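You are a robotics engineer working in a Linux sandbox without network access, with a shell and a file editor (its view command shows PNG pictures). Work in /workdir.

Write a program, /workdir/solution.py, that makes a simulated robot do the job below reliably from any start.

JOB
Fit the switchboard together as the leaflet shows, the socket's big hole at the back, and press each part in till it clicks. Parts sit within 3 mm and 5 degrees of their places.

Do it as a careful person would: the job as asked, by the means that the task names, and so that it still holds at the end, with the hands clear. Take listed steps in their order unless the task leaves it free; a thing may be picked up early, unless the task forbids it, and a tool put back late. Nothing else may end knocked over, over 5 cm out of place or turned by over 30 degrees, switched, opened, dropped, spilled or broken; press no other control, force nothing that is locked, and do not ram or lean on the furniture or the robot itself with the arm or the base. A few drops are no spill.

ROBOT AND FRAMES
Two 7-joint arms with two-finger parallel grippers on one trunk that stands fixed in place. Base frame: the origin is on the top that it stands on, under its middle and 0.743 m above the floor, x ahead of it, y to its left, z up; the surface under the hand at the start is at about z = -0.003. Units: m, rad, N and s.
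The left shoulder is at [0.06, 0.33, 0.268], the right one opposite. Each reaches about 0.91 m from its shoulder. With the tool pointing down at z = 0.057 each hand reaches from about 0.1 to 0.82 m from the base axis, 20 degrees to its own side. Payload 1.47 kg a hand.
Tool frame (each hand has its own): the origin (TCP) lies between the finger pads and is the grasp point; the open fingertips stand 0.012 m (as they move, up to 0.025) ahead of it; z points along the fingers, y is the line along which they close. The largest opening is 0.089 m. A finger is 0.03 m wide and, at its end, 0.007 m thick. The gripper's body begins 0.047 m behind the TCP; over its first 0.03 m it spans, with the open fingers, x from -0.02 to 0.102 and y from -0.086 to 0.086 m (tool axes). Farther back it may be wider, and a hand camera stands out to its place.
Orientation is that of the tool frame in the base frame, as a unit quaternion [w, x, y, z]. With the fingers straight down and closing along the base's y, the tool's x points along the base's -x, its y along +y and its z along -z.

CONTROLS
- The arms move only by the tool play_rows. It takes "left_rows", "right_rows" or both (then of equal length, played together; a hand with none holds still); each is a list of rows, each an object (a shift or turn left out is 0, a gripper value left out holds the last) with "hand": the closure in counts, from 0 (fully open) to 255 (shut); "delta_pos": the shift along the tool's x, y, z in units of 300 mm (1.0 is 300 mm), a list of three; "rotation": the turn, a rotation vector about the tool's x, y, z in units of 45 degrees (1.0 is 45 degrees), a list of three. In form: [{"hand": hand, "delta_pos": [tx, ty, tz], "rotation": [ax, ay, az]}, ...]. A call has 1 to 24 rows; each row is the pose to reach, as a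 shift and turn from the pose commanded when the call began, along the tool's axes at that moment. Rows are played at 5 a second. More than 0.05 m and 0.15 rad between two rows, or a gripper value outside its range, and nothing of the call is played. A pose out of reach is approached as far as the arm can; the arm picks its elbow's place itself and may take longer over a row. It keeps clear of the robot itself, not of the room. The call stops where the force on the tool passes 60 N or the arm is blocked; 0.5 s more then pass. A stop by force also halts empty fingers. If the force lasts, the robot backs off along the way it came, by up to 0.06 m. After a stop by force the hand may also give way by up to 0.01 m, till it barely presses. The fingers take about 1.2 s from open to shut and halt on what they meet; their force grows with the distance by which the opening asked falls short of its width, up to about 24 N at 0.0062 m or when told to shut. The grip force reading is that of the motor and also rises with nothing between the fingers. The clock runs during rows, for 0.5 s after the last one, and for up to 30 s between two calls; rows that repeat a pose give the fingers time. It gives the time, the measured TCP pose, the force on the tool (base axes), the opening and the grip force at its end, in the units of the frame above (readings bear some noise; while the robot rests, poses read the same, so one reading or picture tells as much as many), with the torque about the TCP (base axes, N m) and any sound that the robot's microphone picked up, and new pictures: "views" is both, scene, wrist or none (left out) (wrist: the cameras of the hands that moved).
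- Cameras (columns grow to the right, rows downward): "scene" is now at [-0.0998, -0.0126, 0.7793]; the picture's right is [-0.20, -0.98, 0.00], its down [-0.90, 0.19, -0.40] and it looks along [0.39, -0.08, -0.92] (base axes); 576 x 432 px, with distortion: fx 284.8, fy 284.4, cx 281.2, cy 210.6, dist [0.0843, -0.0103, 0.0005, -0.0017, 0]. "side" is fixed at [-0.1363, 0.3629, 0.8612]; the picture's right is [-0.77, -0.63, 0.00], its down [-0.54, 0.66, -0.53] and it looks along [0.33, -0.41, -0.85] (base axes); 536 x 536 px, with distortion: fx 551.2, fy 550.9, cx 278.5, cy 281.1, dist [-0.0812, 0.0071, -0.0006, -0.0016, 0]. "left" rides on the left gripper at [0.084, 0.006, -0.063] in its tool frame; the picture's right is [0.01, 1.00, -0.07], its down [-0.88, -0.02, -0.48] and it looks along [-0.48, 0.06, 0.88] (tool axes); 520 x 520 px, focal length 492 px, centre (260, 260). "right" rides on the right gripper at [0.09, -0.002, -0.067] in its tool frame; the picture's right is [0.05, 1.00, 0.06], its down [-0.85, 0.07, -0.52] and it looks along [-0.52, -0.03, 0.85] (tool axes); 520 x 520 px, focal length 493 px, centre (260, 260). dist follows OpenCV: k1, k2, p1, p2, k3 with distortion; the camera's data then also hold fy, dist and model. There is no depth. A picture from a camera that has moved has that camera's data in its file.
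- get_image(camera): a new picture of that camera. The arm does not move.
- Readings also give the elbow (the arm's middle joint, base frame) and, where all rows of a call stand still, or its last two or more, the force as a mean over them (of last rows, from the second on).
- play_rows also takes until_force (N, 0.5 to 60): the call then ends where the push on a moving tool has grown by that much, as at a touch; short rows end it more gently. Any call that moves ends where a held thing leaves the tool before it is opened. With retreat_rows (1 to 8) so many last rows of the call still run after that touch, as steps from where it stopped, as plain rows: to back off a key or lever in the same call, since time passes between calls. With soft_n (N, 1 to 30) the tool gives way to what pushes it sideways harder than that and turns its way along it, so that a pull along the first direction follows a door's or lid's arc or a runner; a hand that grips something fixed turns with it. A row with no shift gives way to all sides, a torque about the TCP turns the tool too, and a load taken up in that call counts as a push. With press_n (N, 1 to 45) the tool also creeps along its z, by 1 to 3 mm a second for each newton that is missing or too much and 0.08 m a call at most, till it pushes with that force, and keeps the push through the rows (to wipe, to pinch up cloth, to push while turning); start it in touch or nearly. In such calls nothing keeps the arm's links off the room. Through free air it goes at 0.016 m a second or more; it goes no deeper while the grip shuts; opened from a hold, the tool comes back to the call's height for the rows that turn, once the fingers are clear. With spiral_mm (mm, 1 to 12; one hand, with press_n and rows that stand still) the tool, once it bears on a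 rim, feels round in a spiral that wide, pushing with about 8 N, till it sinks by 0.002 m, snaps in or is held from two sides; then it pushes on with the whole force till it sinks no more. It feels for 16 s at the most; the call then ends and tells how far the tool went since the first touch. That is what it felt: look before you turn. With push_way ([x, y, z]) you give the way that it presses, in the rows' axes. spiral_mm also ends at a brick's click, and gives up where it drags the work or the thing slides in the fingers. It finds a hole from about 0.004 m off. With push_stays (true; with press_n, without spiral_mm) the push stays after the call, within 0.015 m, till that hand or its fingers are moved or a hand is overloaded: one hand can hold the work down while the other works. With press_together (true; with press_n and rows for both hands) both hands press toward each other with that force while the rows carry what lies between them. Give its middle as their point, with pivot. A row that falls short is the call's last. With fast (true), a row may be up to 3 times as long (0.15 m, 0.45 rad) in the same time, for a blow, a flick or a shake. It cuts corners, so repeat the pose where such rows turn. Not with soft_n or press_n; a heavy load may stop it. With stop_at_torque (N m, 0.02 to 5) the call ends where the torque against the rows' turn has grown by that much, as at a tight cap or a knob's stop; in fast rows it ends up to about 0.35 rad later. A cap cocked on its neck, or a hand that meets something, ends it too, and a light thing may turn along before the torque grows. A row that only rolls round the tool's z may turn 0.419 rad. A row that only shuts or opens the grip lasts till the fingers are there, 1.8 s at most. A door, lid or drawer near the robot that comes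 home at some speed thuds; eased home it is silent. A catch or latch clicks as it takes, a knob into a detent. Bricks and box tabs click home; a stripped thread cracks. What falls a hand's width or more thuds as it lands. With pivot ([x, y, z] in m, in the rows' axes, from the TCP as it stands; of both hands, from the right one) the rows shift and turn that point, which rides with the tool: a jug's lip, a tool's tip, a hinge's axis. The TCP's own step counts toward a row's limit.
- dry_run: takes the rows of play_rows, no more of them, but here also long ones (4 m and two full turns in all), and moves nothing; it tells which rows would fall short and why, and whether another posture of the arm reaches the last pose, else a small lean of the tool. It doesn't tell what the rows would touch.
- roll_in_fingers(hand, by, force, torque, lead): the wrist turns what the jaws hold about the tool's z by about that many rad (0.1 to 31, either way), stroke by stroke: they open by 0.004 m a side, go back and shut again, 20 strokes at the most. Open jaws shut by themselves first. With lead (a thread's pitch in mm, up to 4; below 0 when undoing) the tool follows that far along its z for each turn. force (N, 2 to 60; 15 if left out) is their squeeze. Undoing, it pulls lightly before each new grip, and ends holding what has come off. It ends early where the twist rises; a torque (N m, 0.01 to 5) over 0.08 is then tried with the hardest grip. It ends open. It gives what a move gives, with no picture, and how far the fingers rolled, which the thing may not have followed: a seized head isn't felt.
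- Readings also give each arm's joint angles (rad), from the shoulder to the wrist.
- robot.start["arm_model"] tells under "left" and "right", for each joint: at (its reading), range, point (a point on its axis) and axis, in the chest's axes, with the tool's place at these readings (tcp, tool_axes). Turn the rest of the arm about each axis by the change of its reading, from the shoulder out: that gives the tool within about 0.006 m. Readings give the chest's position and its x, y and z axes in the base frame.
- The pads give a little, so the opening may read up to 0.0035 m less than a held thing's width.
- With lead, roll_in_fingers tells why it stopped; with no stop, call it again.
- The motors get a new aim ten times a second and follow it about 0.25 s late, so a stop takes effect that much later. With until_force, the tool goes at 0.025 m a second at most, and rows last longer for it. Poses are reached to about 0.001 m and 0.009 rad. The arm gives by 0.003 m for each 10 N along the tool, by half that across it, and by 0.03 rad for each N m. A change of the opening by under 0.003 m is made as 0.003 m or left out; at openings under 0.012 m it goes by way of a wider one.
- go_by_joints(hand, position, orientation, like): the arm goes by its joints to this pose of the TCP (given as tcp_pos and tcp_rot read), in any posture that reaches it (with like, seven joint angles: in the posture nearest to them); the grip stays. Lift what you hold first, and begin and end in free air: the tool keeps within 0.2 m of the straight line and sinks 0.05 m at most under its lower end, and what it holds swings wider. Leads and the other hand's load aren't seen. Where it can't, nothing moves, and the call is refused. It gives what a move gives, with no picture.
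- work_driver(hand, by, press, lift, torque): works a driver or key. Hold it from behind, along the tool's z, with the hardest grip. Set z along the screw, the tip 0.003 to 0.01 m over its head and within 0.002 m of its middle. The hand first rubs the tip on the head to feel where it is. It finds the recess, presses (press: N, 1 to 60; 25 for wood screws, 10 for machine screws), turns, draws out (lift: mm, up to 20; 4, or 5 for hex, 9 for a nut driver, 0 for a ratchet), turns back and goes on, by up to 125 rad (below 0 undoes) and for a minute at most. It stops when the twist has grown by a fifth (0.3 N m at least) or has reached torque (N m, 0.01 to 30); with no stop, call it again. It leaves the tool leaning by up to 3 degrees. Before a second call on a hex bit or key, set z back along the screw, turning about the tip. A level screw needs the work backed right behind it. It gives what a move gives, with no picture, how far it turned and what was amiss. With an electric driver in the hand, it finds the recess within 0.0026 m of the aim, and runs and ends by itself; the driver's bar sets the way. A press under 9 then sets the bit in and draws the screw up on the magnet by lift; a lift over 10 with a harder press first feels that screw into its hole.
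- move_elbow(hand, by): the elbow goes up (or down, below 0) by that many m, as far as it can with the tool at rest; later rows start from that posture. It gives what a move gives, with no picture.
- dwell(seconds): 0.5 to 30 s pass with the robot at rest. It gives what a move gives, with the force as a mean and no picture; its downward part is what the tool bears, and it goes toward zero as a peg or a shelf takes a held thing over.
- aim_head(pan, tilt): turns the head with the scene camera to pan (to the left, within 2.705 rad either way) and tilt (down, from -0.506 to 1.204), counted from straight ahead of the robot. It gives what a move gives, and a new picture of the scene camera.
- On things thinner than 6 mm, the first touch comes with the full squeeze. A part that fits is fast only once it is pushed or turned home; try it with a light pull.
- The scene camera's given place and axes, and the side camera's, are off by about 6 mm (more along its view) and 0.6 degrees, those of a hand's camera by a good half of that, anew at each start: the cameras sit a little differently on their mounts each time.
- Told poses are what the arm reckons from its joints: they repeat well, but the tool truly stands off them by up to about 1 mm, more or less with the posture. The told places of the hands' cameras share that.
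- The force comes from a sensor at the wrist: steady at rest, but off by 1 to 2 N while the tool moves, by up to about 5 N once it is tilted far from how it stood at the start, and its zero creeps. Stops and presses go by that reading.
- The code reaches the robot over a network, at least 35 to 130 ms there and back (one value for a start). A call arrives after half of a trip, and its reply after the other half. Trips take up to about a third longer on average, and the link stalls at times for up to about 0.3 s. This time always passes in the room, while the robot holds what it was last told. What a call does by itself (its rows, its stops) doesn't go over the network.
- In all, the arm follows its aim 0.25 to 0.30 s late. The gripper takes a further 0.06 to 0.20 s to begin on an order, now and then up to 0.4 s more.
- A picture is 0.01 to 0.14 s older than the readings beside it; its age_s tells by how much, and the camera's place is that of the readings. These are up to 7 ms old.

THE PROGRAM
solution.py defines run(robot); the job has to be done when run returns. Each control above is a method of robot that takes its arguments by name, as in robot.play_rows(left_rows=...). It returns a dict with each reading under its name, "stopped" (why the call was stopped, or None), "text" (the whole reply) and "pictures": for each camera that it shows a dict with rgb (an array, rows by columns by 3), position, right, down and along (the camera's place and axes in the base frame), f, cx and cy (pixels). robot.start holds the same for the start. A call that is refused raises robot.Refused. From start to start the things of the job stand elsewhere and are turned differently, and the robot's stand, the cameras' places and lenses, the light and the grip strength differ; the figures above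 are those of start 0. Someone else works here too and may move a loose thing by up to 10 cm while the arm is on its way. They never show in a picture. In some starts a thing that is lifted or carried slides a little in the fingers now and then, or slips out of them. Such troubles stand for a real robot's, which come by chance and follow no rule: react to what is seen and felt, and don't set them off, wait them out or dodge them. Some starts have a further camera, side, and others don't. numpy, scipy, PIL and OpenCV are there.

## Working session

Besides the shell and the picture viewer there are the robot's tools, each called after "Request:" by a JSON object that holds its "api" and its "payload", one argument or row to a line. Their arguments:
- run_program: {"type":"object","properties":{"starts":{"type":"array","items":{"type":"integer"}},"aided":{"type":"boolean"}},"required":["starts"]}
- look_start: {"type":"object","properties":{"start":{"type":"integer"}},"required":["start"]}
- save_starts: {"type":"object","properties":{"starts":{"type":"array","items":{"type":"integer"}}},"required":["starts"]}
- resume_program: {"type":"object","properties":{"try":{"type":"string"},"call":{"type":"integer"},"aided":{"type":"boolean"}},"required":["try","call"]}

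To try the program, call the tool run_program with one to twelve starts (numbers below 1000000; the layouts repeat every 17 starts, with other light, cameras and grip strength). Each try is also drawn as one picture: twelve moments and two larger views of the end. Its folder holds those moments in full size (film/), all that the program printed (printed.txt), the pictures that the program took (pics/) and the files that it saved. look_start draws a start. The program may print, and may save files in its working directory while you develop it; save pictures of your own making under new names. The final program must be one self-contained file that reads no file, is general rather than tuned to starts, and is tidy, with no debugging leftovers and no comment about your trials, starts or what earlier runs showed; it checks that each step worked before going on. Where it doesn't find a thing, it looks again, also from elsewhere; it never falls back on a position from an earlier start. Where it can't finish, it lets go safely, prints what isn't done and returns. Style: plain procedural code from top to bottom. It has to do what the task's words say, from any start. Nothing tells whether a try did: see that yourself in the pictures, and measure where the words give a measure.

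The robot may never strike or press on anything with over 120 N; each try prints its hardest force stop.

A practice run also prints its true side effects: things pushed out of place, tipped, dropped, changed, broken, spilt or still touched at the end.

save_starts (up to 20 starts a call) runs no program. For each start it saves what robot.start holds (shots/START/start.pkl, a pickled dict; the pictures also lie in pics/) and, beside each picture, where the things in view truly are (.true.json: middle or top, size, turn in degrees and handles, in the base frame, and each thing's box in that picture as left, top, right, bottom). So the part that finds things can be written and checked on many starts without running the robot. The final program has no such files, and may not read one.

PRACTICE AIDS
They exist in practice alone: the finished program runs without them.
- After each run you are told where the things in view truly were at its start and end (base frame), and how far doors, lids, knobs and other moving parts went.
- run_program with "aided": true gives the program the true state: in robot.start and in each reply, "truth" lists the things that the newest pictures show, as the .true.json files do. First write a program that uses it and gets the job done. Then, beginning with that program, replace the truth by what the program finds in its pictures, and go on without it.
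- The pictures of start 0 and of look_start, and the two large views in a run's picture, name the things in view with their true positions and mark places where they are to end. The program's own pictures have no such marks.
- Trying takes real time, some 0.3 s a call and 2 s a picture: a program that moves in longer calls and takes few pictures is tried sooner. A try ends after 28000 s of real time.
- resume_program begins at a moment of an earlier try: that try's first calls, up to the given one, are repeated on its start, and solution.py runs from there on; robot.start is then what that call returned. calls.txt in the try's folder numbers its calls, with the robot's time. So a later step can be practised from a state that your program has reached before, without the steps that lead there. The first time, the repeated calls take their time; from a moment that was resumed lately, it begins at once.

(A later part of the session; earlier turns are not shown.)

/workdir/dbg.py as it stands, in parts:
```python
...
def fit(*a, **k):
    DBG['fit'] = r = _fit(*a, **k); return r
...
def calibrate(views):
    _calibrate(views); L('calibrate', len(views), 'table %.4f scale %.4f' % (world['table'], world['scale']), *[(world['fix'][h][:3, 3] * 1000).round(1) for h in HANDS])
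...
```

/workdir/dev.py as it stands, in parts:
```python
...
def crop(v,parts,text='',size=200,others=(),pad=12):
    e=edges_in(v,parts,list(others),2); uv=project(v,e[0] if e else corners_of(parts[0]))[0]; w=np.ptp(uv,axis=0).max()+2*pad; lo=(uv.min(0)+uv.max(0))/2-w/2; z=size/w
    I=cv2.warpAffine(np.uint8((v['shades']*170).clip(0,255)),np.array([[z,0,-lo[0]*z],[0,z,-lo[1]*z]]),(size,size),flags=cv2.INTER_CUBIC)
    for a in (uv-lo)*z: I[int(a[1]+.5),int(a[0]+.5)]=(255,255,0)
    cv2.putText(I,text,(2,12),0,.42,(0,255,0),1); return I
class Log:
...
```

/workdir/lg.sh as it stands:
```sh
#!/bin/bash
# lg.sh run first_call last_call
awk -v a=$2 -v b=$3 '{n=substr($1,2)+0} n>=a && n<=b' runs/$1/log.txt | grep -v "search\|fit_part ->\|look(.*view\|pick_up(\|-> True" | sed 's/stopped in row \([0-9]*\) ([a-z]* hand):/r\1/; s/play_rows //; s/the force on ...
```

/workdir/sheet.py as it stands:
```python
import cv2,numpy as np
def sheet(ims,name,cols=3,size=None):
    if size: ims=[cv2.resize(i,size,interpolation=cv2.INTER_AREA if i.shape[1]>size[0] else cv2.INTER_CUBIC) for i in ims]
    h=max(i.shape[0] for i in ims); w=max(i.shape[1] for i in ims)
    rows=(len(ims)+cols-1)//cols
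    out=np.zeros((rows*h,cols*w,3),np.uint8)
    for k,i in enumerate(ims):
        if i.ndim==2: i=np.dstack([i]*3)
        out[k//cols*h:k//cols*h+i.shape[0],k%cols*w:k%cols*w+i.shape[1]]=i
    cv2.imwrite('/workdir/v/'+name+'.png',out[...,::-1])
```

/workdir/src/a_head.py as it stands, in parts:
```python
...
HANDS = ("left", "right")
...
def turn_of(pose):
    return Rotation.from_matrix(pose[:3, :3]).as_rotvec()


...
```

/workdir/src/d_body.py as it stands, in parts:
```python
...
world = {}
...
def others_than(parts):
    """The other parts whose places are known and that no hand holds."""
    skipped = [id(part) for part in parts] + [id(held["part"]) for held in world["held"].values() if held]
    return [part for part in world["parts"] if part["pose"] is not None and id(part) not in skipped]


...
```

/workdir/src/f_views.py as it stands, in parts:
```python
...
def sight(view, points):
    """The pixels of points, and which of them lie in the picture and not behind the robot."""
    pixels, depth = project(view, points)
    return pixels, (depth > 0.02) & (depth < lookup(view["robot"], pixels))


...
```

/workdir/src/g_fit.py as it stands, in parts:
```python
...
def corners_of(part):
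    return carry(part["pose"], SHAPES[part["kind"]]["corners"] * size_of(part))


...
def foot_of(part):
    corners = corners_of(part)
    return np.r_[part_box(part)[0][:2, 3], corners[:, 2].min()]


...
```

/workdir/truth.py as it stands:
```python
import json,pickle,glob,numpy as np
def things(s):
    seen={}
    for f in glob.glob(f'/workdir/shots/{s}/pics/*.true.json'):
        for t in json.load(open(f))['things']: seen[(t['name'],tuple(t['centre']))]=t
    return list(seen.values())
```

```bash
cd /workdir && cat src/a_head.py src/c_shapes.py src/g_fit.py; cat dbg.py
```

```text
"""Fit the switchboard together: socket, two switches, pilot light, dimmer, cover plate, knob."""
import functools
import itertools

import cv2
import numpy as np
from scipy import ndimage
from scipy.sparse import csr_matrix
from scipy.sparse.csgraph import dijkstra
from scipy.spatial.distance import cdist
from scipy.spatial.transform import Rotation

HANDS = ("left", "right")
OTHER = {"left": "right", "right": "left"}
X, Y, Z = np.eye(3)
MM = 0.001


# ---------------------------------------------------------------- frames

def unit(v):
    return v / np.maximum(np.linalg.norm(v, axis=-1, keepdims=True), 1e-12)


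def frame(position=(0, 0, 0), turn=(0, 0, 0)):
    """The 4 x 4 pose with this position and rotation vector."""
    pose = np.eye(4)
    pose[:3, :3] = cv2.Rodrigues(np.array(turn, float))[0]
    pose[:3, 3] = position
    return pose


def inverse(pose):
    out = np.eye(4)
    out[:3, :3] = pose[:3, :3].T
    out[:3, 3] = -pose[:3, :3].T @ pose[:3, 3]
    return out


def carry(pose, points):
    """Points given in a pose's own frame, in the frame that the pose is given in."""
    return np.asarray(points) @ pose[:3, :3].T + pose[:3, 3]


def shifted(pose, shift):
    return frame(shift) @ pose


def turn_of(pose):
    return Rotation.from_matrix(pose[:3, :3]).as_rotvec()


def heading(v):
    return np.arctan2(v[1], v[0])


def apart(a, b):
    """The distance and the angle between two poses."""
    step = inverse(a) @ b
    return np.linalg.norm(step[:3, 3]), np.linalg.norm(turn_of(step))


def between(a, b, share):
    step = inverse(a) @ b
    return a @ frame(share * step[:3, 3], share * turn_of(step))


def tool_down(position, yaw, lean=0.0):
    """Fingers down, the camera's side toward yaw; a positive lean raises the camera's side."""
    return frame(position, yaw * Z) @ frame(turn=np.pi * X) @ frame(turn=lean * Y)


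# ---------------------------------------------------------------- shapes
# A shape is made of convex solids; a solid of the stuff "hole" is cut out of the others.

def loft(rings, stuff, smooth=False):
    """A convex solid through rings of corners that are stacked along z."""
    rings = np.array(rings, float) * MM
    levels, count = rings.shape[:2]
    faces = [np.array([rings[i, k], rings[i, (k + 1) % count], rings[i + 1, (k + 1) % count], rings[i + 1, k]])
             for i in range(levels - 1) for k in range(count)] + [rings[0, ::-1], rings[-1]]
    normals = unit(np.array([np.cross(f[1] - f[0], f[2] - f[1]) for f in faces]))
    edges = []
    for i, k in itertools.product(range(levels), range(count)):
        below = (i - 1) * count + k if i else -2
        above = i * count + k if i < levels - 1 else -1
        edges.append((rings[i, k], rings[i, (k + 1) % count], normals[below], normals[above], 0 < i < levels - 1))
        if i < levels - 1:
            edges.append((rings[i, k], rings[i + 1, k], normals[above], normals[i * count + (k - 1) % count], smooth))
    return {"stuff": stuff, "corners": rings.reshape(-1, 3), "faces": faces, "edges": edges, "normals": normals,
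            "offsets": np.array([n @ f[0] for n, f in zip(normals, faces)])}


def oblong(length, width, z, x=0.0, y=0.0):
    return [[x + i * length / 2, y + j * width / 2, z] for i, j in ((-1, -1), (1, -1), (1, 1), (-1, 1))]


def block(length, width, low, high, stuff, x=0.0, y=0.0):
    return loft([oblong(length, width, z, x, y) for z in (low, high)], stuff)


def drum(levels, stuff, x=0.0, y=0.0):
    angles = np.linspace(0, 2 * np.pi, 24, endpoint=False)
    return loft([[[x + r * np.cos(a), y + r * np.sin(a), z] for a in angles] for r, z in levels], stuff, True)


def shape_of(solids, step=1.5 * MM):
    """Solids with points along their edges."""
    rows = []
    for solid in solids:
        for a, b, first, second, faint in solid["edges"]:
            count = max(1, round(np.linalg.norm(b - a) / step))
            rows += [(a + (b - a) * (k + 0.5) / count, unit(b - a), first, second, faint) for k in range(count)]
    shape = dict(zip(("points", "tangents", "first", "second", "faint"), map(np.array, zip(*rows))))
    shape["solids"] = solids
    shape["corners"] = np.vstack([s["corners"] for s in solids if s["stuff"] != "hole"])
    return shape


def passage(solid, starts, ends):
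    """Where each line enters and leaves a solid, as shares of the way from its start to its end."""
    room = solid["offsets"] - starts @ solid["normals"].T
    rate = (ends - starts) @ solid["normals"].T
    rate = np.where(np.abs(rate) < 1e-12, 1e-12, rate)
    share = room / rate
    return np.where(rate < 0, share, 0).max(1).clip(0, None), np.where(rate > 0, share, 1).min(1).clip(None, 1)


def hidden(solids, points, eye):
    """Which points the solids hide from the eye."""
    share = np.zeros(len(points))
    for solid in solids:
        enter, leave = passage(solid, points, eye)
        share += (leave - enter).clip(0, None) * (-1 if solid["stuff"] == "hole" else 1)
    return share * np.linalg.norm(eye - points, axis=1) > 0.2 * MM


# The parts in mm at their nominal size, each standing on its origin. The board's x runs from the
# wide bay to the dimmer's, so its y points away from the label FRONT, to where the big hole belongs.

PITCH, BOARD_TOP, BAY_FLOOR, CAP_FOOT, CAP_TOP = 23.5, 32.0, 9.7, 20.0, 30.0
BAYS = PITCH * np.array([-2, -0.5, 0.5, 1.5, 2.5])
SOCKET_HOLES = [(3.6, 0.0, 11.0), (2.6, -9.5, -8.0), (2.6, 9.5, -8.0)]


def module(width, stuff, fittings):
    body = width - 4.3
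    rings = [oblong(body - 3, 31.1, 0), oblong(body, 34.1, 3.1), oblong(body, 34.1, CAP_FOOT)]
    return shape_of([block(width, 40, CAP_FOOT, CAP_TOP, stuff), loft(rings, "dark")] + fittings)


SHAPES = {
    "board": shape_of([block(190, 56, 0, BOARD_TOP, "grey")]
                      + [block(width, 35.1, BAY_FLOOR, BOARD_TOP, "hole", x)
                         for x, width in zip(BAYS, [43.2] + [19.7] * 4)]
                      + [block(140, 4.2, BAY_FLOOR - 1, BAY_FLOOR + 0.05, "copper", y=y) for y in (-9, 9)], 3 * MM),
    "socket": module(46.4, "white", [drum([(r, CAP_TOP - 1), (r, CAP_TOP + 0.05)], "dark", x, y)
                                     for r, x, y in SOCKET_HOLES]),
    "switch": module(22.7, "white", [block(17.1, 33.4, CAP_TOP, 32, "white")]),
    "pilot light": module(22.7, "red", [block(13.9, 24.3, CAP_TOP, 31.5, "red")]),
    "dimmer": module(22.7, "blue", [drum([(3, CAP_TOP), (3, 37.3), (2, 38.5)], "steel")]),
    "cover": shape_of([block(190, 56, 0, 9, "brown"), block(142.6, 41.9, 0, 9, "hole")], 3 * MM),
    "knob": shape_of([drum([(9, 0), (9, 15)], "dark")]),
    "leaflet": shape_of([loft([oblong(420, 192.6, 0), oblong(420, 1, 265.4, y=45)], "paper")], 8 * MM),
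}

CAPS = {"socket": "white", "switch": "white", "pilot light": "red", "dimmer": "blue"}

# The tilts at which each part can rest on the table: upright, on its side, on its end, upside down.
MODULE_RESTS = [0 * Z, -1.444 * Y, 1.398 * X, np.pi * X]
RESTS = {"board": [0 * Z], "cover": [0 * Z], "knob": [0 * Z, -np.pi / 2 * Y],
         "socket": MODULE_RESTS, "switch": MODULE_RESTS, "pilot light": MODULE_RESTS, "dimmer": MODULE_RESTS[:3]}

# The leaflet's steps: each part with its seat in the board's frame.
STEPS = [(kind, np.array([x, 0, BOARD_TOP - CAP_FOOT]))
         for kind, x in zip(("socket", "switch", "switch", "pilot light", "dimmer"), BAYS)]
STEPS += [("cover", BOARD_TOP * Z), ("knob", np.array([BAYS[-1], 0, BOARD_TOP + CAP_TOP - CAP_FOOT]))]


# ---------------------------------------------------------------- fitting shapes to edges in pictures

def corners_of(part):
    return carry(part["pose"], SHAPES[part["kind"]]["corners"] * size_of(part))


def outline_of(part):
    return carry(part["pose"], SHAPES[part["kind"]]["points"] * size_of(part))


def foot_of(part):
    corners = corners_of(part)
    return np.r_[part_box(part)[0][:2, 3], corners[:, 2].min()]


def is_toppled_socket(part):
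    """Which way round a socket is can be told for certain only while it stands upright."""
    return part["kind"] == "socket" and part["pose"][2, 2] < 0.9


def covered(parts, points, eye):
    """Which points the parts hide from the eye."""
    flags = np.zeros(len(points), bool)
    for part in parts:
        back = inverse(part["pose"])
        flags |= hidden(SHAPES[part["kind"]]["solids"], carry(back, points) / size_of(part),
                        carry(back, eye) / size_of(part))
    return flags


def in_gloom(points):
    """Which of the board's edge points lie dark on dark, in the corners of its bays."""
    x, y, z = np.abs(points).T
    return (x < 90) & (y < 25) & (z < BOARD_TOP - 0.1) & (np.abs(z - BAY_FLOOR - 0.05) > 0.01)


def edges_in(view, parts, others, span):
    """The parts' visible edge points, their shift across the edge in pixels for each m that they move,
    and the picture's contrast across the edge in half-pixel steps from -span to span."""
    eye, points, tangents = camera_pose(view)[:3, 3], [], []
    for part in parts:
        shape = SHAPES[part["kind"]]
        sightline = carry(inverse(part["pose"]), eye) / size_of(part) - shape["points"]
        first, second = ((sightline * shape[face]).sum(1) > 0 for face in ("first", "second"))
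        shown = ~shape["faint"] | (first != second)
        if is_toppled_socket(part):
            shown &= np.abs(shape["points"][:, :2]).max(1) > 0.015
        if part["kind"] == "board":
            shown &= ~in_gloom(shape["points"] / MM)
        points.append(carry(part["pose"], shape["points"][shown] * size_of(part)))
        tangents.append(shape["tangents"][shown] @ part["pose"][:3, :3].T)
    points, tangents = np.vstack(points), np.vstack(tangents)
    pixels, seen = sight(view, points)
    rates = np.stack([project(view, points + 1e-5 * axis)[0] - pixels for axis in (X, Y, Z)], 2) / 1e-5
    along = np.einsum("nij,nj->ni", rates, tangents)
    seen &= ~covered(list(parts) + list(others), points, eye) & (np.abs((unit(eye - points) * tangents).sum(1)) < 0.93)
    if seen.sum() < 20:
        return None
    points, pixels, rates, along = points[seen], pixels[seen], rates[seen], unit(along[seen])
    across = along[:, ::-1] * [1, -1]
    line = pixels[:, None] + np.arange(-2 * span - 1, 2 * span + 2)[:, None] / 2 * across[:, None]
    shades = sum(cv2.remap(view["shades"], (line + k * along[:, None]).astype(np.float32), None, cv2.INTER_CUBIC,
                           borderMode=cv2.BORDER_REPLICATE) for k in (-1.5, 0, 1.5)) / 3
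    contrast = np.linalg.norm(shades[:, 2:] - shades[:, :-2], axis=2) / np.sqrt(shades.mean((1, 2)))[:, None]
    return points, np.einsum("ni,nij->nj", across, rates), contrast


def crests(contrast):
    """The strength, from 0 to 1, of the edges that the contrast profiles cross."""
    crest = np.zeros_like(contrast)
    crest[:, 1:-1] = (contrast[:, 1:-1] >= contrast[:, :-2]) & (contrast[:, 1:-1] > contrast[:, 2:])
    return crest * contrast ** 2 / (contrast ** 2 + 0.05 ** 2)


def nearest_edges(contrast, span):
    """How many pixels off the likeliest edge lies on each profile, and the trust in it."""
    offsets = np.arange(-2 * span, 2 * span + 1) / 2
    strength = crests(contrast)
    rows, best = np.arange(len(contrast)), (strength * np.exp(-(offsets / span) ** 2))[:, 1:-1].argmax(1) + 1
    before, at, after = (contrast[rows, best + k] for k in (-1, 0, 1))
    miss = offsets[best] + (0.25 * (before - after) / np.minimum(before - 2 * at + after, -1e-6)).clip(-0.5, 0.5)
    return miss, strength[rows, best] / (1 + (3 * miss / span) ** 2)


def leverage(points, rates, pivot, axes):
    """The edges' shift for a body's shift along and turn about the axes, and for its growth."""
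    arms = points - pivot
    return np.c_[rates @ axes, np.cross(arms, rates) @ axes, (arms * rates).sum(1)]


def nudge(parts, pivot, axes, change):
    motion = frame(pivot + axes @ change[:3], axes @ change[3:6]) @ frame(-pivot)
    for part in parts:
        part["pose"] = motion @ shifted(part["pose"], change[6] * (part["pose"][:3, 3] - pivot))
        if "scale" in part:
            part["scale"] *= 1 + change[6]


def settle(views, parts, doubt, others, axes):
    """One try at a fit: a random search that narrows, then least squares."""
    parts, total = [dict(part) for part in parts], np.zeros(7)
    for width, span in ((1, 40), (0.5, 20), (0.25, 10), (0, 4), (0, 3), (0, 2), (0, 2)):
        edges = [found for found in (edges_in(view, parts, others, span) for view in views) if found]
        if not edges:
            return parts, 0.0
        points, rates, contrast = map(np.vstack, zip(*edges))
        pivot = foot_of(parts[0])
        levers = leverage(points, rates, pivot, axes) * doubt
        if width:
            trials = world["random"].normal(0, width, (1200, 7)) * np.linspace(0, 1.5, 1200)[:, None]
            some = np.linspace(0, len(points) - 1, min(len(points), 250)).astype(int)
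            blur = max(1.5, 0.25 * width * np.linalg.norm(levers, axis=1).mean())
            nearness = (ndimage.gaussian_filter1d(crests(contrast[some]), blur) * 2.5 * blur).clip(0, 1)
            steps = (2 * (trials @ levers[some].T + span)).round().astype(int).clip(0, 4 * span)
            merits = nearness[np.arange(len(some)), steps].mean(1) - 0.004 * ((trials + total) ** 2) @ (doubt > 0)
            change = trials[merits.argmax()]
        else:
            miss, trust = nearest_edges(contrast, span)
            weighted = levers.T * trust / span ** 2
            change = np.linalg.solve(weighted @ levers + np.eye(7), weighted @ miss - total)
        total += change
        nudge(parts, pivot, axes, change * doubt)
    return parts, crests(contrast)[:, 2:-2].max(1).mean()


def fit(views, parts, doubt, others=(), axes=np.eye(3), tries=3):
    """Copies of the parts moved as one body onto the pictures' edges, and how well they then match, from 0 to 1.

    The doubt tells how far they may be off: along and about the axes, and in size."""
    return max((settle(views, parts, np.array(doubt), others, axes) for _ in range(tries)), key=lambda found: found[1])


def traced(view, part):
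    """Points on the part's edges, each with the plane through the camera in which it is seen, and the trust in it."""
    (seen,), match = fit([view], [part], [0.006, 0.006, 0.004, 0.01, 0.01, 0.02, 0], others_than([part]))
    edges = edges_in(view, [seen], others_than([part]), 3)
    if match < 0.55 or not edges:
        return None
    points, rates, contrast = edges
    miss, trust = nearest_edges(contrast, 3)
    rays = points - camera_pose(view)[:3, 3]
    planes = (rates - (miss / (rays ** 2).sum(1))[:, None] * rays) @ camera_pose(view)[:3, :3]
    return carry(inverse(seen["pose"]), points) / world["scale"], planes, trust


def calibrate(views):
    """Fit the table's height, the parts' size and places and the hand cameras' mounts to the pictures together."""
    parts = others_than([])
    traces = {(v, p): traced(view, part) for v, view in enumerate(views) for p, part in enumerate(parts)
              if sight(view, corners_of(part))[1].mean() > 0.6}
    doubt = np.r_[0.01, 0.06, np.tile(np.repeat([0.004, 0.007], 3), 2),
                  np.tile(np.repeat([0.0004, 0.001], 3), len(views)), np.full(3 * len(parts), 0.05)]
    for _ in range(4):
        settings = [world["fix"][hand] for hand in HANDS] + [view["offset"] for view in views]
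        state = np.r_[world["table"] + 0.004, world["scale"] - 1,
                      np.ravel([(pose[:3, 3], turn_of(pose)) for pose in settings]), np.zeros(3 * len(parts))]
        normal, pull = np.diag(doubt ** -2), -state / doubt ** 2
        for v, p in filter(traces.get, traces):
            local, planes, trust = traces[v, p]
            camera, points = camera_pose(views[v]), carry(parts[p]["pose"], local * world["scale"])
            rates = planes @ camera[:3, :3].T
            of_part = leverage(points, rates, foot_of(parts[p]), np.eye(3))
            of_camera = -leverage(points, rates, camera[:3, 3], camera[:3, :3])[:, :6]
            levers = np.c_[of_part[:, [2, 6]], of_camera, of_camera, of_part[:, [0, 1, 5]]]
            columns = np.r_[0, 1, 2 + 6 * HANDS.index(views[v]["camera"]) + np.arange(6), 14 + 6 * v + np.arange(6),
                            14 + 6 * len(views) + 3 * p + np.arange(3)]
            normal[np.ix_(columns, columns)] += levers.T * trust / 4 @ levers
            pull[columns] += levers.T * trust / 4 @ (rates * (camera[:3, 3] - points)).sum(1)
        (rise, growth), shifts, moves = np.split(np.linalg.solve(normal, pull), [2, 14 + 6 * len(views)])
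        for pose, shift in zip(settings, shifts.reshape(-1, 2, 3)):
            pose[:] = pose @ frame(*shift)
        for part, (x, y, turn) in zip(parts, moves.reshape(-1, 3)):
            nudge([part], foot_of(part), np.eye(3), np.array([x, y, rise, 0, 0, turn, growth]))
        world["table"] += rise
        world["scale"] *= 1 + growth




# ======== debugging wrappers (development only)
import pickle, time, traceback, os
np.set_printoptions(precision=4, suppress=True, linewidth=200)
DBG = dict(n=0, depth=0, pics=0, log=[], f=None, calls=0)
def L(*a):
    if DBG['f'] is None: DBG['f'] = open('log.txt', 'w')
    print('[%d %.0f]' % (DBG['calls'], world['now'].get('time', 0)) + '  ' * DBG['depth'], *a, file=DBG['f'], flush=True)
def _short(x):
    if isinstance(x, dict):
        if 'kind' in x: return x['kind']
        if 'grip' in x and 'moves' in x:
            ln = lambda T: round(np.degrees(np.arctan2((T @ x['grip']['tool'])[2, 0], -(T @ x['grip']['tool'])[2, 2])))
            return 'move(%s n%d w%.0f lean %d/%d to %s)' % (x['grip']['hand'], x['moves'], x['grip']['width'] * 1000, ln(x['from']), ln(x['to']), x['to'][:2, 3].round(3))
        if 'camera' in x: return 'view%d' % x.get('n', -1)
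        return '{}'
    if isinstance(x, np.ndarray): return str(x[:3, 3].round(4)) if x.shape == (4, 4) else str(x.round(3)) if x.size < 8 else 'arr'
    if isinstance(x, (list, tuple)): return '[%d]' % len(x)
    if isinstance(x, float): return '%.4f' % x
    return str(x)
def _wrap(name, enter=True, only_false=False):
    f = globals().get(name)
    if f is None: return
    def g(*a, **k):
        text = name + '(' + ', '.join(map(_short, a[:4])) + ')'
        if enter: L(text); DBG['depth'] += 1
        try: r = f(*a, **k)
        finally: DBG['depth'] -= enter
        if not only_false or r is None or (not isinstance(r, np.ndarray) and not r): L((name if enter else text), '->', _short(r))
        return r
    globals()[name] = g
_call = call
def call(control, **a):
    DBG['calls'] += 1
    try: r = _call(control, **a)
    except world['robot'].Refused as e:
        L('REFUSED', control, str(e)[:200]); raise
    h = a.get('hand') or ('left' if 'left_rows' in a else 'right')
    if r.get('stopped') or r.get('heard') or 'press_n' in a:
        L('!', control, {k: v for k, v in a.items() if k in ('press_n', 'until_force', 'spiral_mm')}, (r.get('stopped') or '')[:150 if 'spiral_mm' in a else 50], r.get('heard', ''), r[h + '_tcp_pos'], r[h + '_ft_force'], r[h + '_finger_gap'], (r['stopped'] or '')[50:130] if a.get('until_force', 0) > 20 else '')
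    if 'out of reach' in r.get('text', ''): L('SHORT', r['text'][r['text'].index('out of reach'):][48:130].split('\n')[0])
    if r.get('truth'): DBG['truth'] = r['truth']
    return r
_view_of = view_of
def view_of(c, p):
    v = _view_of(c, p); v['n'] = len(DBG['log'])
    q = dict(p, rgb=cv2.imencode('.png', p['rgb'])[1])
    DBG['log'].append((c, q, {k: x for k, x in world['now'].items() if k not in ('pictures', 'text')},
                       pickle.dumps({k: world.get(k) for k in ('table', 'scale', 'parts', 'board', 'fix', 'held', 'walls', 'leaflet', 'mount', 'size doubt')})))
    return v
_fit = fit
def fit(*a, **k):
    DBG['fit'] = r = _fit(*a, **k); return r
_track = track
def track(view, parts, doubt, *a, **k):
    before = parts[0]['pose'].copy()
    r = _track(view, parts, doubt, *a, **k); seen, m = DBG['fit']
    axes = a[0] if a else np.eye(3)
    L('track v%d' % view['n'], parts[0]['kind'], len(parts), 'm%.2f' % m, 'mm', ((seen[0]['pose'][:3, 3] - before[:3, 3]) @ axes * 1000).round(1), 'deg', np.degrees(turn_of(seen[0]['pose'] @ inverse(before)) @ axes).round(1), '' if r else 'FAIL')
    DBG.setdefault('tracks', []).append((view['n'], [dict(kind=p['kind'], pose=p['pose']) for p in seen], m))
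    return r
_calibrate = calibrate
def calibrate(views):
    _calibrate(views); L('calibrate', len(views), 'table %.4f scale %.4f' % (world['table'], world['scale']), *[(world['fix'][h][:3, 3] * 1000).round(1) for h in HANDS])
_adopt = adopt
def adopt(w, s):
    _adopt(w, s); L('adopt', *['%s:%s' % (p['kind'][:3], None if p['pose'] is None else '%s/%.2f/%d' % (foot_of(p)[:2].round(3), max((m for m, q in s if q['pose'] is p['pose']), default=0), np.degrees(np.arccos(p['pose'][2, 2].clip(-1, 1))))) for p in w])
_fit_askew = fit_askew
def fit_askew(views, kind, place):
    m, pose = _fit_askew(views, kind, place); L('stray_cloud', len(views), '%.2f' % m, pose[:3, 3].round(3), 'tilt %d' % np.degrees(np.arccos(pose[2, 2].clip(-1, 1))))
    DBG.setdefault('clouds', []).append((len(DBG['log']), place, pose)); return m, pose
_bear_down = bear_down
def bear_down(hand, pose, force):
    c = world['clicks']; h = _bear_down(hand, pose, force); B = world['board']['pose'][:3, :3]; r = world['now']
    L('bear %.0f' % force, ((tool_pose(hand) - pose)[:3, 3] @ B * 1000).round(1), 'F', (np.array(r[hand + '_ft_force']) @ B).round(0), 'gap %.1f' % (gap_now(hand) * 1000), '*' * (world['clicks'] - c), ' '.join((r['stopped'] or '').split()[6:17]))
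    return h
_survey = survey
def survey():
    r = _survey()
    if r: call('aim_head', pan=float(heading(foot_of(world['board']) + 0.1 * X)), tilt=1.1)
    return r
for _n in ('survey', 'search', 'true_up', 'fit_part', 'pick_up', 'set_down', 'insert', 'press_home', 'drag', 'find_board', 'look_in_seat', 'fish_out', 'find_askew'): _wrap(_n)
for _n in ('look', 'next_move', 'lower', 'height_in_seat', 'push_in', 'feel_in'): _wrap(_n, False)
for _n in ('travel', 'withdraw', 'carry_over', 'is_right_way_round', 'follow_board', 'work_at'): _wrap(_n, False, True)
_run = run
def run(robot):
    t = time.time()
    try: _run(robot)
    except Exception: L(traceback.format_exc()); print("CRASH", traceback.format_exc()[-100:])
    L('real %.0f cpu %.0f' % (time.time() - t, time.process_time()))
    pickle.dump(dict(log=DBG['log'], tracks=DBG.get('tracks'), clouds=DBG.get('clouds'), heights=world['heights']), open('log.pkl', 'wb'))
```

```bash
cd /workdir && ./lg.sh 030_start53 1 70 200; cat runs/030_start53/printed.txt | tail -40; ls runs/030_start53
```

```text
[13 26] adopt boa:None soc:[0.234 0.006]/0.81/0 swi:[ 0.219 -0.067]/0.91/82 swi:None pil:[0.264 0.132]/0.86/82 dim:[0.41 0.055]/0.88/82 cov:[ 0.342 -0.094]/0.86/0 kno:None
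[16 37] adopt boa:[ 0.249 -0.269]/0.79/0 soc:[0.234 0.006]/0.81/0 swi:[ 0.219 -0.067]/0.91/82 swi:[ 0.441 -0.383]/0.88/82 pil:[0.264 0.132]/0.86/82 dim:[0.41 0.056]/0.88/82 cov:[ 0.342 -0.094]/0.86/0 
[16 37] calibrate 2 table 0.0058 scale 0.9556 [0. 0. 0.] [-0. -0.1 1.6]
[19 51] true_up()
[41 89] calibrate 9 table 0.0011 scale 0.9832 [ 2.9 -2. -7.3] [ 1.2 3.4 -6.4]
[41 89] true_up -> None
[42 94] fit_part(socket)
[45 98] track v12 switch 1 m0.94 mm [-2.8 11.3 0. ] deg [-0. -0. -0.3] 
[45 98] adopt soc:[0.23 0.013]/0.83/0
[45 98] next_move(socket, [ 0.2597 -0.3139 0.0129]) -> move(left n1 w46 lean 0/0 to [ 0.26 -0.314])
[49 107] track v13 socket 1 m0.94 mm [-9.6 5.5 0.1] deg [ 0. 0. -0.] 
[51 112] lower(left, [0.2265 0.0021 0.038 ]) -> -0.0005
[53 115] insert(left, [ 0.2597 -0.3139 0.0129])
[56 119] track v14 socket 1 m0.55 mm [ 0. -0.1 0.6] deg [-0. 0.6 0. ] 
[56 119] track v14 board 1 m0.86 mm [ 2. -1.7 -0.3] deg [ 0. 0. -0.1] 
[58 124] ! {'uf': 5} r12 F [0.2622, -0.3162, 0.0698] [0.1, -0.2, 0.5] 0.0459 
[58 124] lower(left, [ 0.262 -0.3162 0.0503]) -> 0.0195
[58 124] feel_in(left, [ 0.262 -0.3162 0.0503], socket) -> 0.0195
[61 126] track v15 socket 1 m0.57 mm [ 0.3 0.4 -0.5] deg [0.2 0. 0.1] 
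[61 126] track v15 board 1 m0.85 mm [ 0.2 0.2 -0.1] deg [0. 0. 0.1] 
[63 130] ! {'uf': 5} r11 F [0.2616, -0.3165, 0.07] [0.3, -0.3, 0.4] 0.0459 
[63 130] lower(left, [ 0.262 -0.3157 0.0499]) -> 0.0201
[63 130] feel_in(left, [ 0.262 -0.3157 0.0499], socket) -> 0.0201
[66 133] track v16 socket 1 m0.57 mm [-2.1 0.4 1.3] deg [ 0.1 -0.9 0.2] 
[66 133] track v16 board 1 m0.84 mm [-0.4 -0.1 0. ] deg [ 0. 0. -0.] 
[68 138] ! {'uf': 5} r12 F [0.2628, -0.3135, 0.0698] [-0.1, -0.3, 0.5] 0.0459 
[68 138] lower(left, [ 0.2626 -0.3138 0.0512]) -> 0.0186
[68 138] feel_in(left, [ 0.2626 -0.3138 0.0512], socket) -> 0.0186
Not fitted: socket, switch, switch, pilot light, dimmer, cover, knob
calls.txt
film
film.png
log.pkl
log.txt
pics
printed.txt
solution.py
```

```bash
cd /workdir && head -40 runs/030_start53/log.txt | cut -c1-260; cat show.py dev.py; python show.py 030_start53 3 4 5 6 7 8 9 10 11 12 13 14
```

```text
[0 0] survey()
[9 19]   search({}, 0.4500, 16)
[13 26]     look([ 0.28   0.05  -0.004], 0.4500, [4]) -> view3
[13 26]     adopt boa:None soc:[0.234 0.006]/0.81/0 swi:[ 0.219 -0.067]/0.91/82 swi:None pil:[0.264 0.132]/0.86/82 dim:[0.41  0.055]/0.88/82 cov:[ 0.342 -0.094]/0.86/0 kno:None
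[16 37]     look([ 0.42  -0.37  -0.004], 0.4500, [4]) -> view4
[16 37]     adopt boa:[ 0.249 -0.269]/0.79/0 soc:[0.234 0.006]/0.81/0 swi:[ 0.219 -0.067]/0.91/82 swi:[ 0.441 -0.383]/0.88/82 pil:[0.264 0.132]/0.86/82 dim:[0.41  0.056]/0.88/82 cov:[ 0.342 -0.094]/0.86/0 kno:[ 0.448 -0.223]/0.63/0
[16 37]   search -> True
[16 37]   calibrate 2 table 0.0058 scale 0.9556 [0. 0. 0.] [-0.  -0.1  1.6]
[19 51]   look([ 0.409 -0.135  0.006], 0.5500) -> view5
[19 51]   true_up()
[22 57]     look([ 0.258 -0.271  0.021], 0.2200, [3], [1]) -> view6
[25 62]     look([ 0.258 -0.271  0.021], 0.2200, [3], [1]) -> view7
[28 68]     look([ 0.258 -0.271  0.021], 0.2200, [3], [1]) -> view8
[35 80]     look([ 0.258 -0.271  0.021], 0.2200, [3], [1]) -> view9
[38 86]     look([ 0.258 -0.271  0.021], 0.2200, [3], [1]) -> view10
[41 89]     look([ 0.258 -0.271  0.021], 0.2200, [3], [1]) -> view11
[41 89]     calibrate 9 table 0.0011 scale 0.9832 [ 2.9 -2.  -7.3] [ 1.2  3.4 -6.4]
[41 89]   true_up -> None
[42 94] survey -> True
[42 94] fit_part(socket)
[42 94]   search({}, 0.3000, 5)
[45 98]     look([ 0.24  -0.01   0.001], 0.3000, [4]) -> view12
[45 98]     track v12 switch 1 m0.94 mm [-2.8 11.3  0. ] deg [-0.  -0.  -0.3] 
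[45 98]     adopt soc:[0.23  0.013]/0.83/0
[45 98]   search -> True
[45 98]   next_move(socket, [ 0.2597 -0.3139  0.0129]) -> move(left n1 w46 lean 0/0 to [ 0.26  -0.314])
[45 98]   pick_up(socket, move(left n1 w46 lean 0/0 to [ 0.26  -0.314]))
[49 107]     track v13 socket 1 m0.94 mm [-9.6  5.5  0.1] deg [ 0.  0. -0.] 
[51 112]     lower(left, [0.2265 0.0021 0.038 ]) -> -0.0005
[53 115]   pick_up -> True
[53 115]   insert(left, [ 0.2597 -0.3139  0.0129])
[56 119]     track v14 socket 1 m0.55 mm [ 0.  -0.1  0.6] deg [-0.   0.6  0. ] 
[56 119]     track v14 board 1 m0.86 mm [ 2.  -1.7 -0.3] deg [ 0.   0.  -0.1] 
[58 124]     ! play_rows {'until_force': 5} stopped in row 12 (left hand): the force on the to  [0.2622, -0.3162, 0.0698] [0.1, -0.2, 0.5] 0.0459 
[58 124]     lower(left, [ 0.262  -0.3162  0.0503]) -> 0.0195
[58 124]     feel_in(left, [ 0.262  -0.3162  0.0503], socket) -> 0.0195
[61 126]     track v15 socket 1 m0.57 mm [ 0.3  0.4 -0.5] deg [0.2 0.  0.1] 
[61 126]     track v15 board 1 m0.85 mm [ 0.2  0.2 -0.1] deg [0.  0.  0.1] 
[63 130]     ! play_rows {'until_force': 5} stopped in row 11 (left hand): the force on the to  [0.2616, -0.3165, 0.07] [0.3, -0.3, 0.4] 0.0459 
[63 130]     lower(left, [ 0.262  -0.3157  0.0499]) -> 0.0201
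from dev import *
l=Log(sys.argv[1]); N=[int(a) for a in sys.argv[2:]]
ims=[cv2.resize(l.show(abs(n),n>0),(520,520)) for n in N]
if len(N)>6: ims=[cv2.resize(i,(380,380),interpolation=cv2.INTER_AREA) for i in ims]
sheet(ims,'a',min(len(N),3 if len(N)<7 else 4))
import pickle,json,glob,time,sys
exec(''.join(open(f).read() for f in sorted(glob.glob('/workdir/src/*.py'))))
from sheet import sheet
from truth import things
np.set_printoptions(precision=4,suppress=True,linewidth=170)
def loadpic(f):
    d=json.load(open(f[:-4]+'.json')); d['rgb']=cv2.imread(f)[...,::-1].copy(); return d
exec(open('/workdir/exp_truth.py').read())
class Fake: pass
def load_run(run):
    s=int(run.split('start')[1]); r=Fake(); r.start=pickle.load(open(f'/workdir/shots/{s}/start.pkl','rb')); begin(r)
    V=[]
    for l in pickle.load(open(f'/workdir/runs/{run}/log.pkl','rb')):
        world['now']=l[2]; v=view_of(l[0],l[1]); v['rgb']=l[1]['rgb']; v['log_']=l; V.append(v)
    return s,V
RUNS=['007_start%d'%k for k in (1,2,3,4,5,6,7,8,9,10,12,16)]+['006_start13']
def crop(v,parts,text='',size=200,others=(),pad=12):
    e=edges_in(v,parts,list(others),2); uv=project(v,e[0] if e else corners_of(parts[0]))[0]; w=np.ptp(uv,axis=0).max()+2*pad; lo=(uv.min(0)+uv.max(0))/2-w/2; z=size/w
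    I=cv2.warpAffine(np.uint8((v['shades']*170).clip(0,255)),np.array([[z,0,-lo[0]*z],[0,z,-lo[1]*z]]),(size,size),flags=cv2.INTER_CUBIC)
    for a in (uv-lo)*z: I[int(a[1]+.5),int(a[0]+.5)]=(255,255,0)
    cv2.putText(I,text,(2,12),0,.42,(0,255,0),1); return I
class Log:
    def __init__(s,run):
        run=glob.glob(f'/workdir/runs/*{run}')[-1]; s.d=pickle.load(open(run+'/log.pkl','rb'))
        r=Fake(); r.start=pickle.load(open('/workdir/shots/0/start.pkl','rb')); begin(r)
    def view(s,n):
        c,p,now,w=s.d['log'][n]; world.update(pickle.loads(w)); world['now']=now
        p=dict(p,rgb=cv2.imdecode(p['rgb'],1)); v=view_of(c,p); v['rgb']=p['rgb']; return v
    def room(s):
        world['heights']=s.d['heights']; map_room([])
    def show(s,n,marks=True):
        v=s.view(n); I=np.uint8((v['rgb']*(170/np.percentile(v['rgb'],85))).clip(0,255)); T=[t for t in s.d['tracks'] or [] if t[0]==n]
        for k,(_,P,m) in enumerate(T if marks else []):
            e=edges_in(v,P,[p for t in T if t[1][0]['kind']!=P[0]['kind'] for p in t[1]],2)
            if e:
                for a in project(v,e[0])[0]: cv2.circle(I,(int(a[0]+.5),int(a[1]+.5)),1,[(255,255,0),(0,255,0),(255,0,255)][k%3],-1)
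        cv2.putText(I,str(n),(4,20),0,.7,(255,255,0),2); return I
def why(part,top=5):
    out=[]
    for pose in alike(part['kind'],part['pose']):
        for g in grips_for(part['kind']):
            if lean_cost(part,pose,g,False)==np.inf: continue
            T=pose@g['tool']; h=g['hand']; gap=g['opening']; rows=[]
            for P in working_poses(T):
                bulk,fing=(placed(P[None],b) for b in hand_balls(h,gap)); whole=np.concatenate([bulk,fing],1); Q=postures_for(h,P)
                rows.append([box_gaps(bulk,part_boxes([part]))[0]-.004,box_gaps(fing,part_boxes([part]))[0],box_gaps(whole,STAND_BOXES)[0]-.005,ball_gaps(whole,MAST_BALLS)[0]-.005,room_gaps(whole)[0]-.005,arm_clearance(h,Q,gap,PARKED).max() if len(Q) else -1])
            rows=np.array(rows); out.append((rows.min(),h,round(g['width']*1000),round(np.degrees(np.arctan2(T[2,0],-T[2,2]))),round(np.degrees(heading(T[:,0]))),(rows*1000).round().clip(-99,99).astype(int).tolist()))
    for o in sorted(out,key=lambda o:-o[0])[:top]: print('   ',*o[1:])
```

View /workdir/v/a.png

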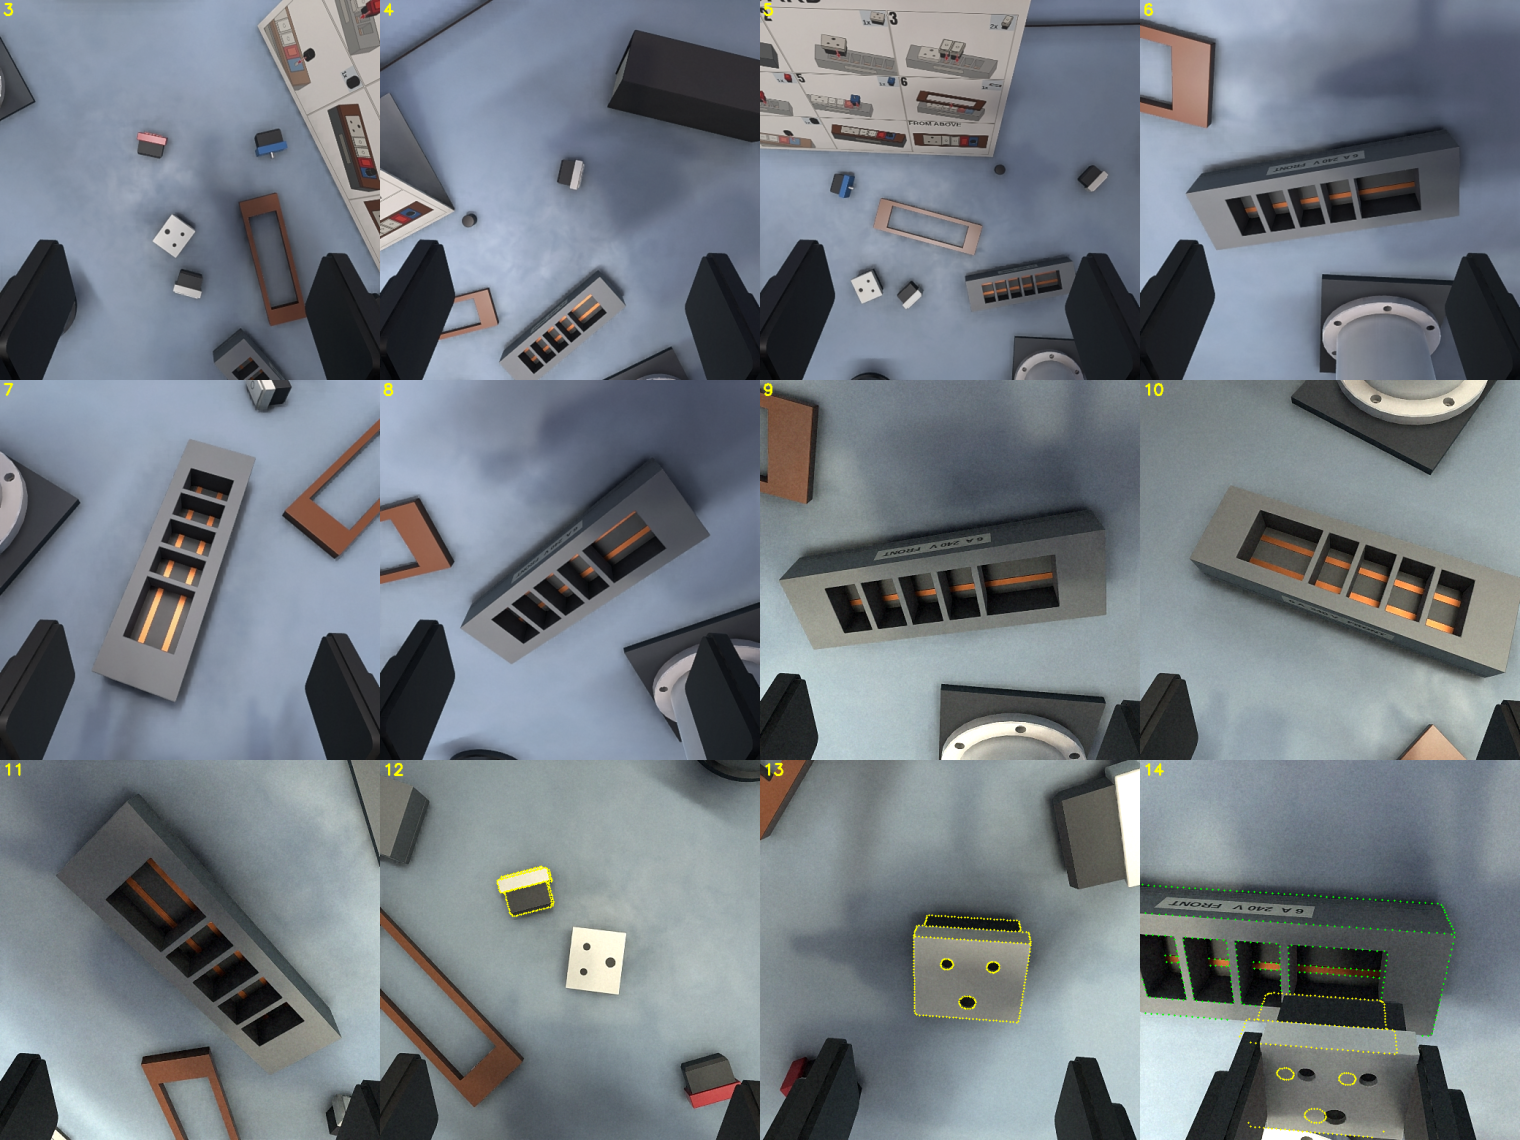

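```bash
cd /workdir && cat src/f_views.py | head -70; cat > t38.py <<'E'
from dev import *
l=Log(sys.argv[1])
txt=open(glob.glob(f'runs/*{sys.argv[1]}')[-1]+'/log.txt').read()
import re
head=txt[:txt.index('survey ->')]
ids=[int(a) for a in re.findall(r'view(\d+)',head)]
V=[l.view(n) for n in ids]
l.view(ids[-1])
print('table',world['table'],'scale',world['scale'])
def resid(V):
    for v,view in zip(ids,V):
        row=[]
        for part in others_than([]):
            if sight(view, corners_of(part))[1].mean() > 0.6:
                (seen,),m=fit([view],[part],[0.006, 0.006, 0.004, 0.01, 0.01, 0.02, 0], others_than([part]))
                row.append('%s m%.2f %s'%(part['kind'][:3],m,((foot_of(seen)-foot_of(part))*1000).round(0)))
        print(v,view['camera'],*row)
resid(V)
for k in range(3):
    calibrate(V); print('table %.4f scale %.4f' % (world['table'], world['scale']), *[((world['fix'][h][:3, 3] * 1000).round(1),np.degrees(turn_of(world['fix'][h])).round(2)) for h in HANDS])
    resid(V)
E
export OMP_NUM_THREADS=1; python t38.py 030_start53
```

```text
# ---------------------------------------------------------------- pictures

def view_of(camera, picture):
    """A picture freed of distortion, with its camera's data, taken with the robot as it stands now."""
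    lens = np.array([[picture["f"], 0, picture["cx"] - 0.5], [0, picture.get("fy", picture["f"]), picture["cy"] - 0.5], Z])
    shades = cv2.GaussianBlur(picture["rgb"].astype(np.float32), (0, 0), 0.7) + 12
    shades = cv2.undistort(shades, lens, np.array(picture.get("dist", np.zeros(5)), float))
    view = {"camera": camera, "told": told_pose(picture), "offset": np.eye(4), "lens": lens,
            "shades": np.maximum(shades, 12) / np.float32(np.percentile(shades, 80))}
    inside = ndimage.minimum_filter(shades[..., 0], 7, mode="constant") > 11
    view["robot"] = robot_depth(view) * inside
    view["tint"], view["bare"] = against_table(view)
    return view


def camera_pose(view):
    return view["told"] @ world["fix"][view["camera"]] @ view["offset"]


def project(view, points):
    """The pixels and depths of points."""
    local = carry(inverse(camera_pose(view)), points) @ view["lens"].T
    return local[..., :2] / np.maximum(local[..., 2:], 0.01), local[..., 2]


def far_points(view, pixels):
    """Points that lie well beyond the table on the pixels' lines of sight."""
    return carry(camera_pose(view), 2 * np.insert(pixels, 2, 1, axis=1) @ np.linalg.inv(view["lens"]).T)


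def lookup(image, pixels):
    column, row = np.moveaxis(pixels + 0.5, -1, 0).astype(int)
    return image[row.clip(0, image.shape[0] - 1), column.clip(0, image.shape[1] - 1)]


def sight(view, points):
    """The pixels of points, and which of them lie in the picture and not behind the robot."""
    pixels, depth = project(view, points)
    return pixels, (depth > 0.02) & (depth < lookup(view["robot"], pixels))


def box_corners(pose, half):
    return carry(pose, half * list(itertools.product((-1, 1), repeat=3)))


def paint_hull(image, view, points, value, margin=0):
    outline = cv2.convexHull(project(view, points)[0].round().astype(np.int32))
    cv2.fillConvexPoly(image, outline, value)
    cv2.polylines(image, [outline], True, value, 2 * margin + 1)


def robot_depth(view):
    """How far each pixel sees before it meets the robot; nought along the picture's border."""
    balls = [MAST_BALLS]
    for hand in HANDS:
        balls += [link[0] for link in arm_balls(hand, posture_now(hand))]
        balls += [placed(tool_pose(hand)[None], group)[0] for group in hand_balls(hand, gap_now(hand))]
    balls = np.vstack(balls)
    depths = project(view, balls[:, :3])[1]
    sphere = 1.1 * unit(np.array(list(itertools.product((-1, 0, 1), repeat=3))))
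    image = np.full(view["shades"].shape[:2], 9, np.float32)
    for pose, half in STAND_BOXES:
        corners = box_corners(pose, half)
        if project(view, corners)[1].min() > 0.02:
            paint_hull(image, view, corners, project(view, corners)[1].mean() + 0.04, 3)
    for k in np.argsort(-depths):
        if depths[k] > balls[k, 3] + 0.01:
            paint_hull(image, view, balls[k, :3] + (balls[k, 3] + MM) * sphere, depths[k] - balls[k, 3], 3)
    return image

table 0.005756061472919269 scale 0.9555671682957667
3 right soc m0.96 [-0. -0. -1.] swi m0.93 [0. 0. 2.] pil m0.95 [-0.  0. -1.] dim m0.90 [ 0. -0. -0.] cov m0.92 [-0.  0.  0.]
4 right boa m0.90 [-0.  0. -1.] swi m0.90 [-0.  0. -0.] kno m0.99 [ 0.  0. -1.]
5 right boa m0.83 [ 0. 11.  2.] soc m0.96 [ 7. -9.  0.] swi m0.88 [  7. -10.   0.] swi m0.90 [1. 8. 1.] dim m0.89 [ 8. -8. -1.] cov m0.96 [  7. -10.   1.] kno m0.98 [ 1. 10. -0.]
6 right boa m0.86 [-5.  6. -8.]
7 right boa m0.94 [-10.   7.  -5.]
8 right boa m0.90 [-6.  3. -8.]
9 left boa m0.88 [-11.   4.  -3.]
10 left boa m0.65 [-0. -9. -6.]
11 left boa m0.87 [-11.   8.  -3.]
table 0.0003 scale 0.9846 (array([ 3.9, -1.3, -6.8]), array([ 0.27,  0.17, -0.06])) (array([ 1.3,  3.3, -6.2]), array([ 0.12, -0.13, -0.14]))
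3 right soc m0.94 [-0.  0. -1.] swi m0.93 [0. 1. 2.] pil m0.94 [-0.  0. -1.] dim m0.90 [ 0.  0. -0.] cov m0.92 [-0.  1.  2.]
4 right boa m0.90 [-0.  0. -1.] swi m0.90 [-0.  0. -0.] kno m0.99 [-0. -0. -1.]
5 right boa m0.83 [0. 1. 1.] soc m0.93 [ 1. -0.  1.] swi m0.89 [ 0. -0.  1.] swi m0.91 [0. 0. 1.] dim m0.89 [ 0.  0. -0.] cov m0.96 [-0. -0. -1.] kno m0.98 [0. 0. 0.]
6 right boa m0.86 [ 0.  0. -0.]
7 right boa m0.94 [-0.  0. -1.]
8 right boa m0.90 [-0.  0. -0.]
9 left boa m0.88 [ 0. -0. -0.]
10 left boa m0.65 [-0. -0. -1.]
11 left boa m0.88 [-1.  3.  0.]
table 0.0010 scale 0.9835 (array([ 2.8, -2. , -7.3]), array([ 0.22,  0.2 , -0.07])) (array([ 1.1,  3.3, -6.5]), array([ 0.12, -0.13, -0.15]))
3 right soc m0.94 [-0. -0. -1.] swi m0.93 [0. 1. 2.] pil m0.95 [-0.  0. -1.] dim m0.90 [0. 0. 0.] cov m0.91 [-0.  1.  2.]
4 right boa m0.90 [-0.  0. -1.] swi m0.91 [-0.  0. -0.] kno m0.99 [-0. -0. -1.]
5 right boa m0.83 [0. 1. 1.] soc m0.94 [ 1. -1.  2.] swi m0.89 [ 0. -0.  1.] swi m0.92 [0. 0. 1.] dim m0.89 [-0.  0. -0.] cov m0.96 [-0. -0. -1.] kno m0.98 [0. 0. 0.]
6 right boa m0.86 [ 0.  0. -0.]
7 right boa m0.94 [-0.  0. -1.]
8 right boa m0.90 [-0.  0. -0.]
9 left boa m0.88 [ 0. -0. -0.]
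10 left boa m0.65 [-0. -0. -1.]
11 left boa m0.88 [-0.  0. -0.]
table 0.0010 scale 0.9835 (array([ 2.8, -2. , -7.3]), array([ 0.22,  0.21, -0.07])) (array([ 1.1,  3.3, -6.5]), array([ 0.12, -0.13, -0.15]))
3 right soc m0.94 [-0. -0. -1.] swi m0.93 [0. 1. 2.] pil m0.94 [-0.  0. -1.] dim m0.90 [ 0.  0. -0.] cov m0.92 [-0.  1.  2.]
4 right boa m0.90 [-0.  0. -1.] swi m0.90 [-0.  0. -0.] kno m0.99 [-0. -0. -1.]
5 right boa m0.83 [0. 1. 1.] soc m0.94 [ 1. -1.  2.] swi m0.89 [ 0. -0.  1.] swi m0.92 [0. 0. 1.] dim m0.89 [-0.  0. -0.] cov m0.96 [-0. -0. -1.] kno m0.98 [0. 0. 0.]
6 right boa m0.86 [ 0.  0. -0.]
7 right boa m0.94 [-0.  0. -1.]
8 right boa m0.90 [-0.  0. -0.]
9 left boa m0.88 [ 0. -0. -0.]
10 left boa m0.65 [-0. -0. -1.]
11 left boa m0.88 [-0.  0. -0.]
```

```bash
cd /workdir && cat >> t38.py <<'E'
ims=[]
for v,view in zip(ids,V):
    if v>=9:
        (seen,),m=fit([view],[world['board']],[0.006, 0.006, 0.004, 0.01, 0.01, 0.02, 0], others_than([world['board']]))
        ims.append(crop(view,[seen],'%d %.2f'%(v,m),500))
sheet(ims,'a',3)
E
export OMP_NUM_THREADS=1; python t38.py 030_start53 | tail -3
```

```text
9 left boa m0.88 [ 0. -0. -0.]
10 left boa m0.65 [-0. -0. -1.]
11 left boa m0.88 [-0.  0. -0.]
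```

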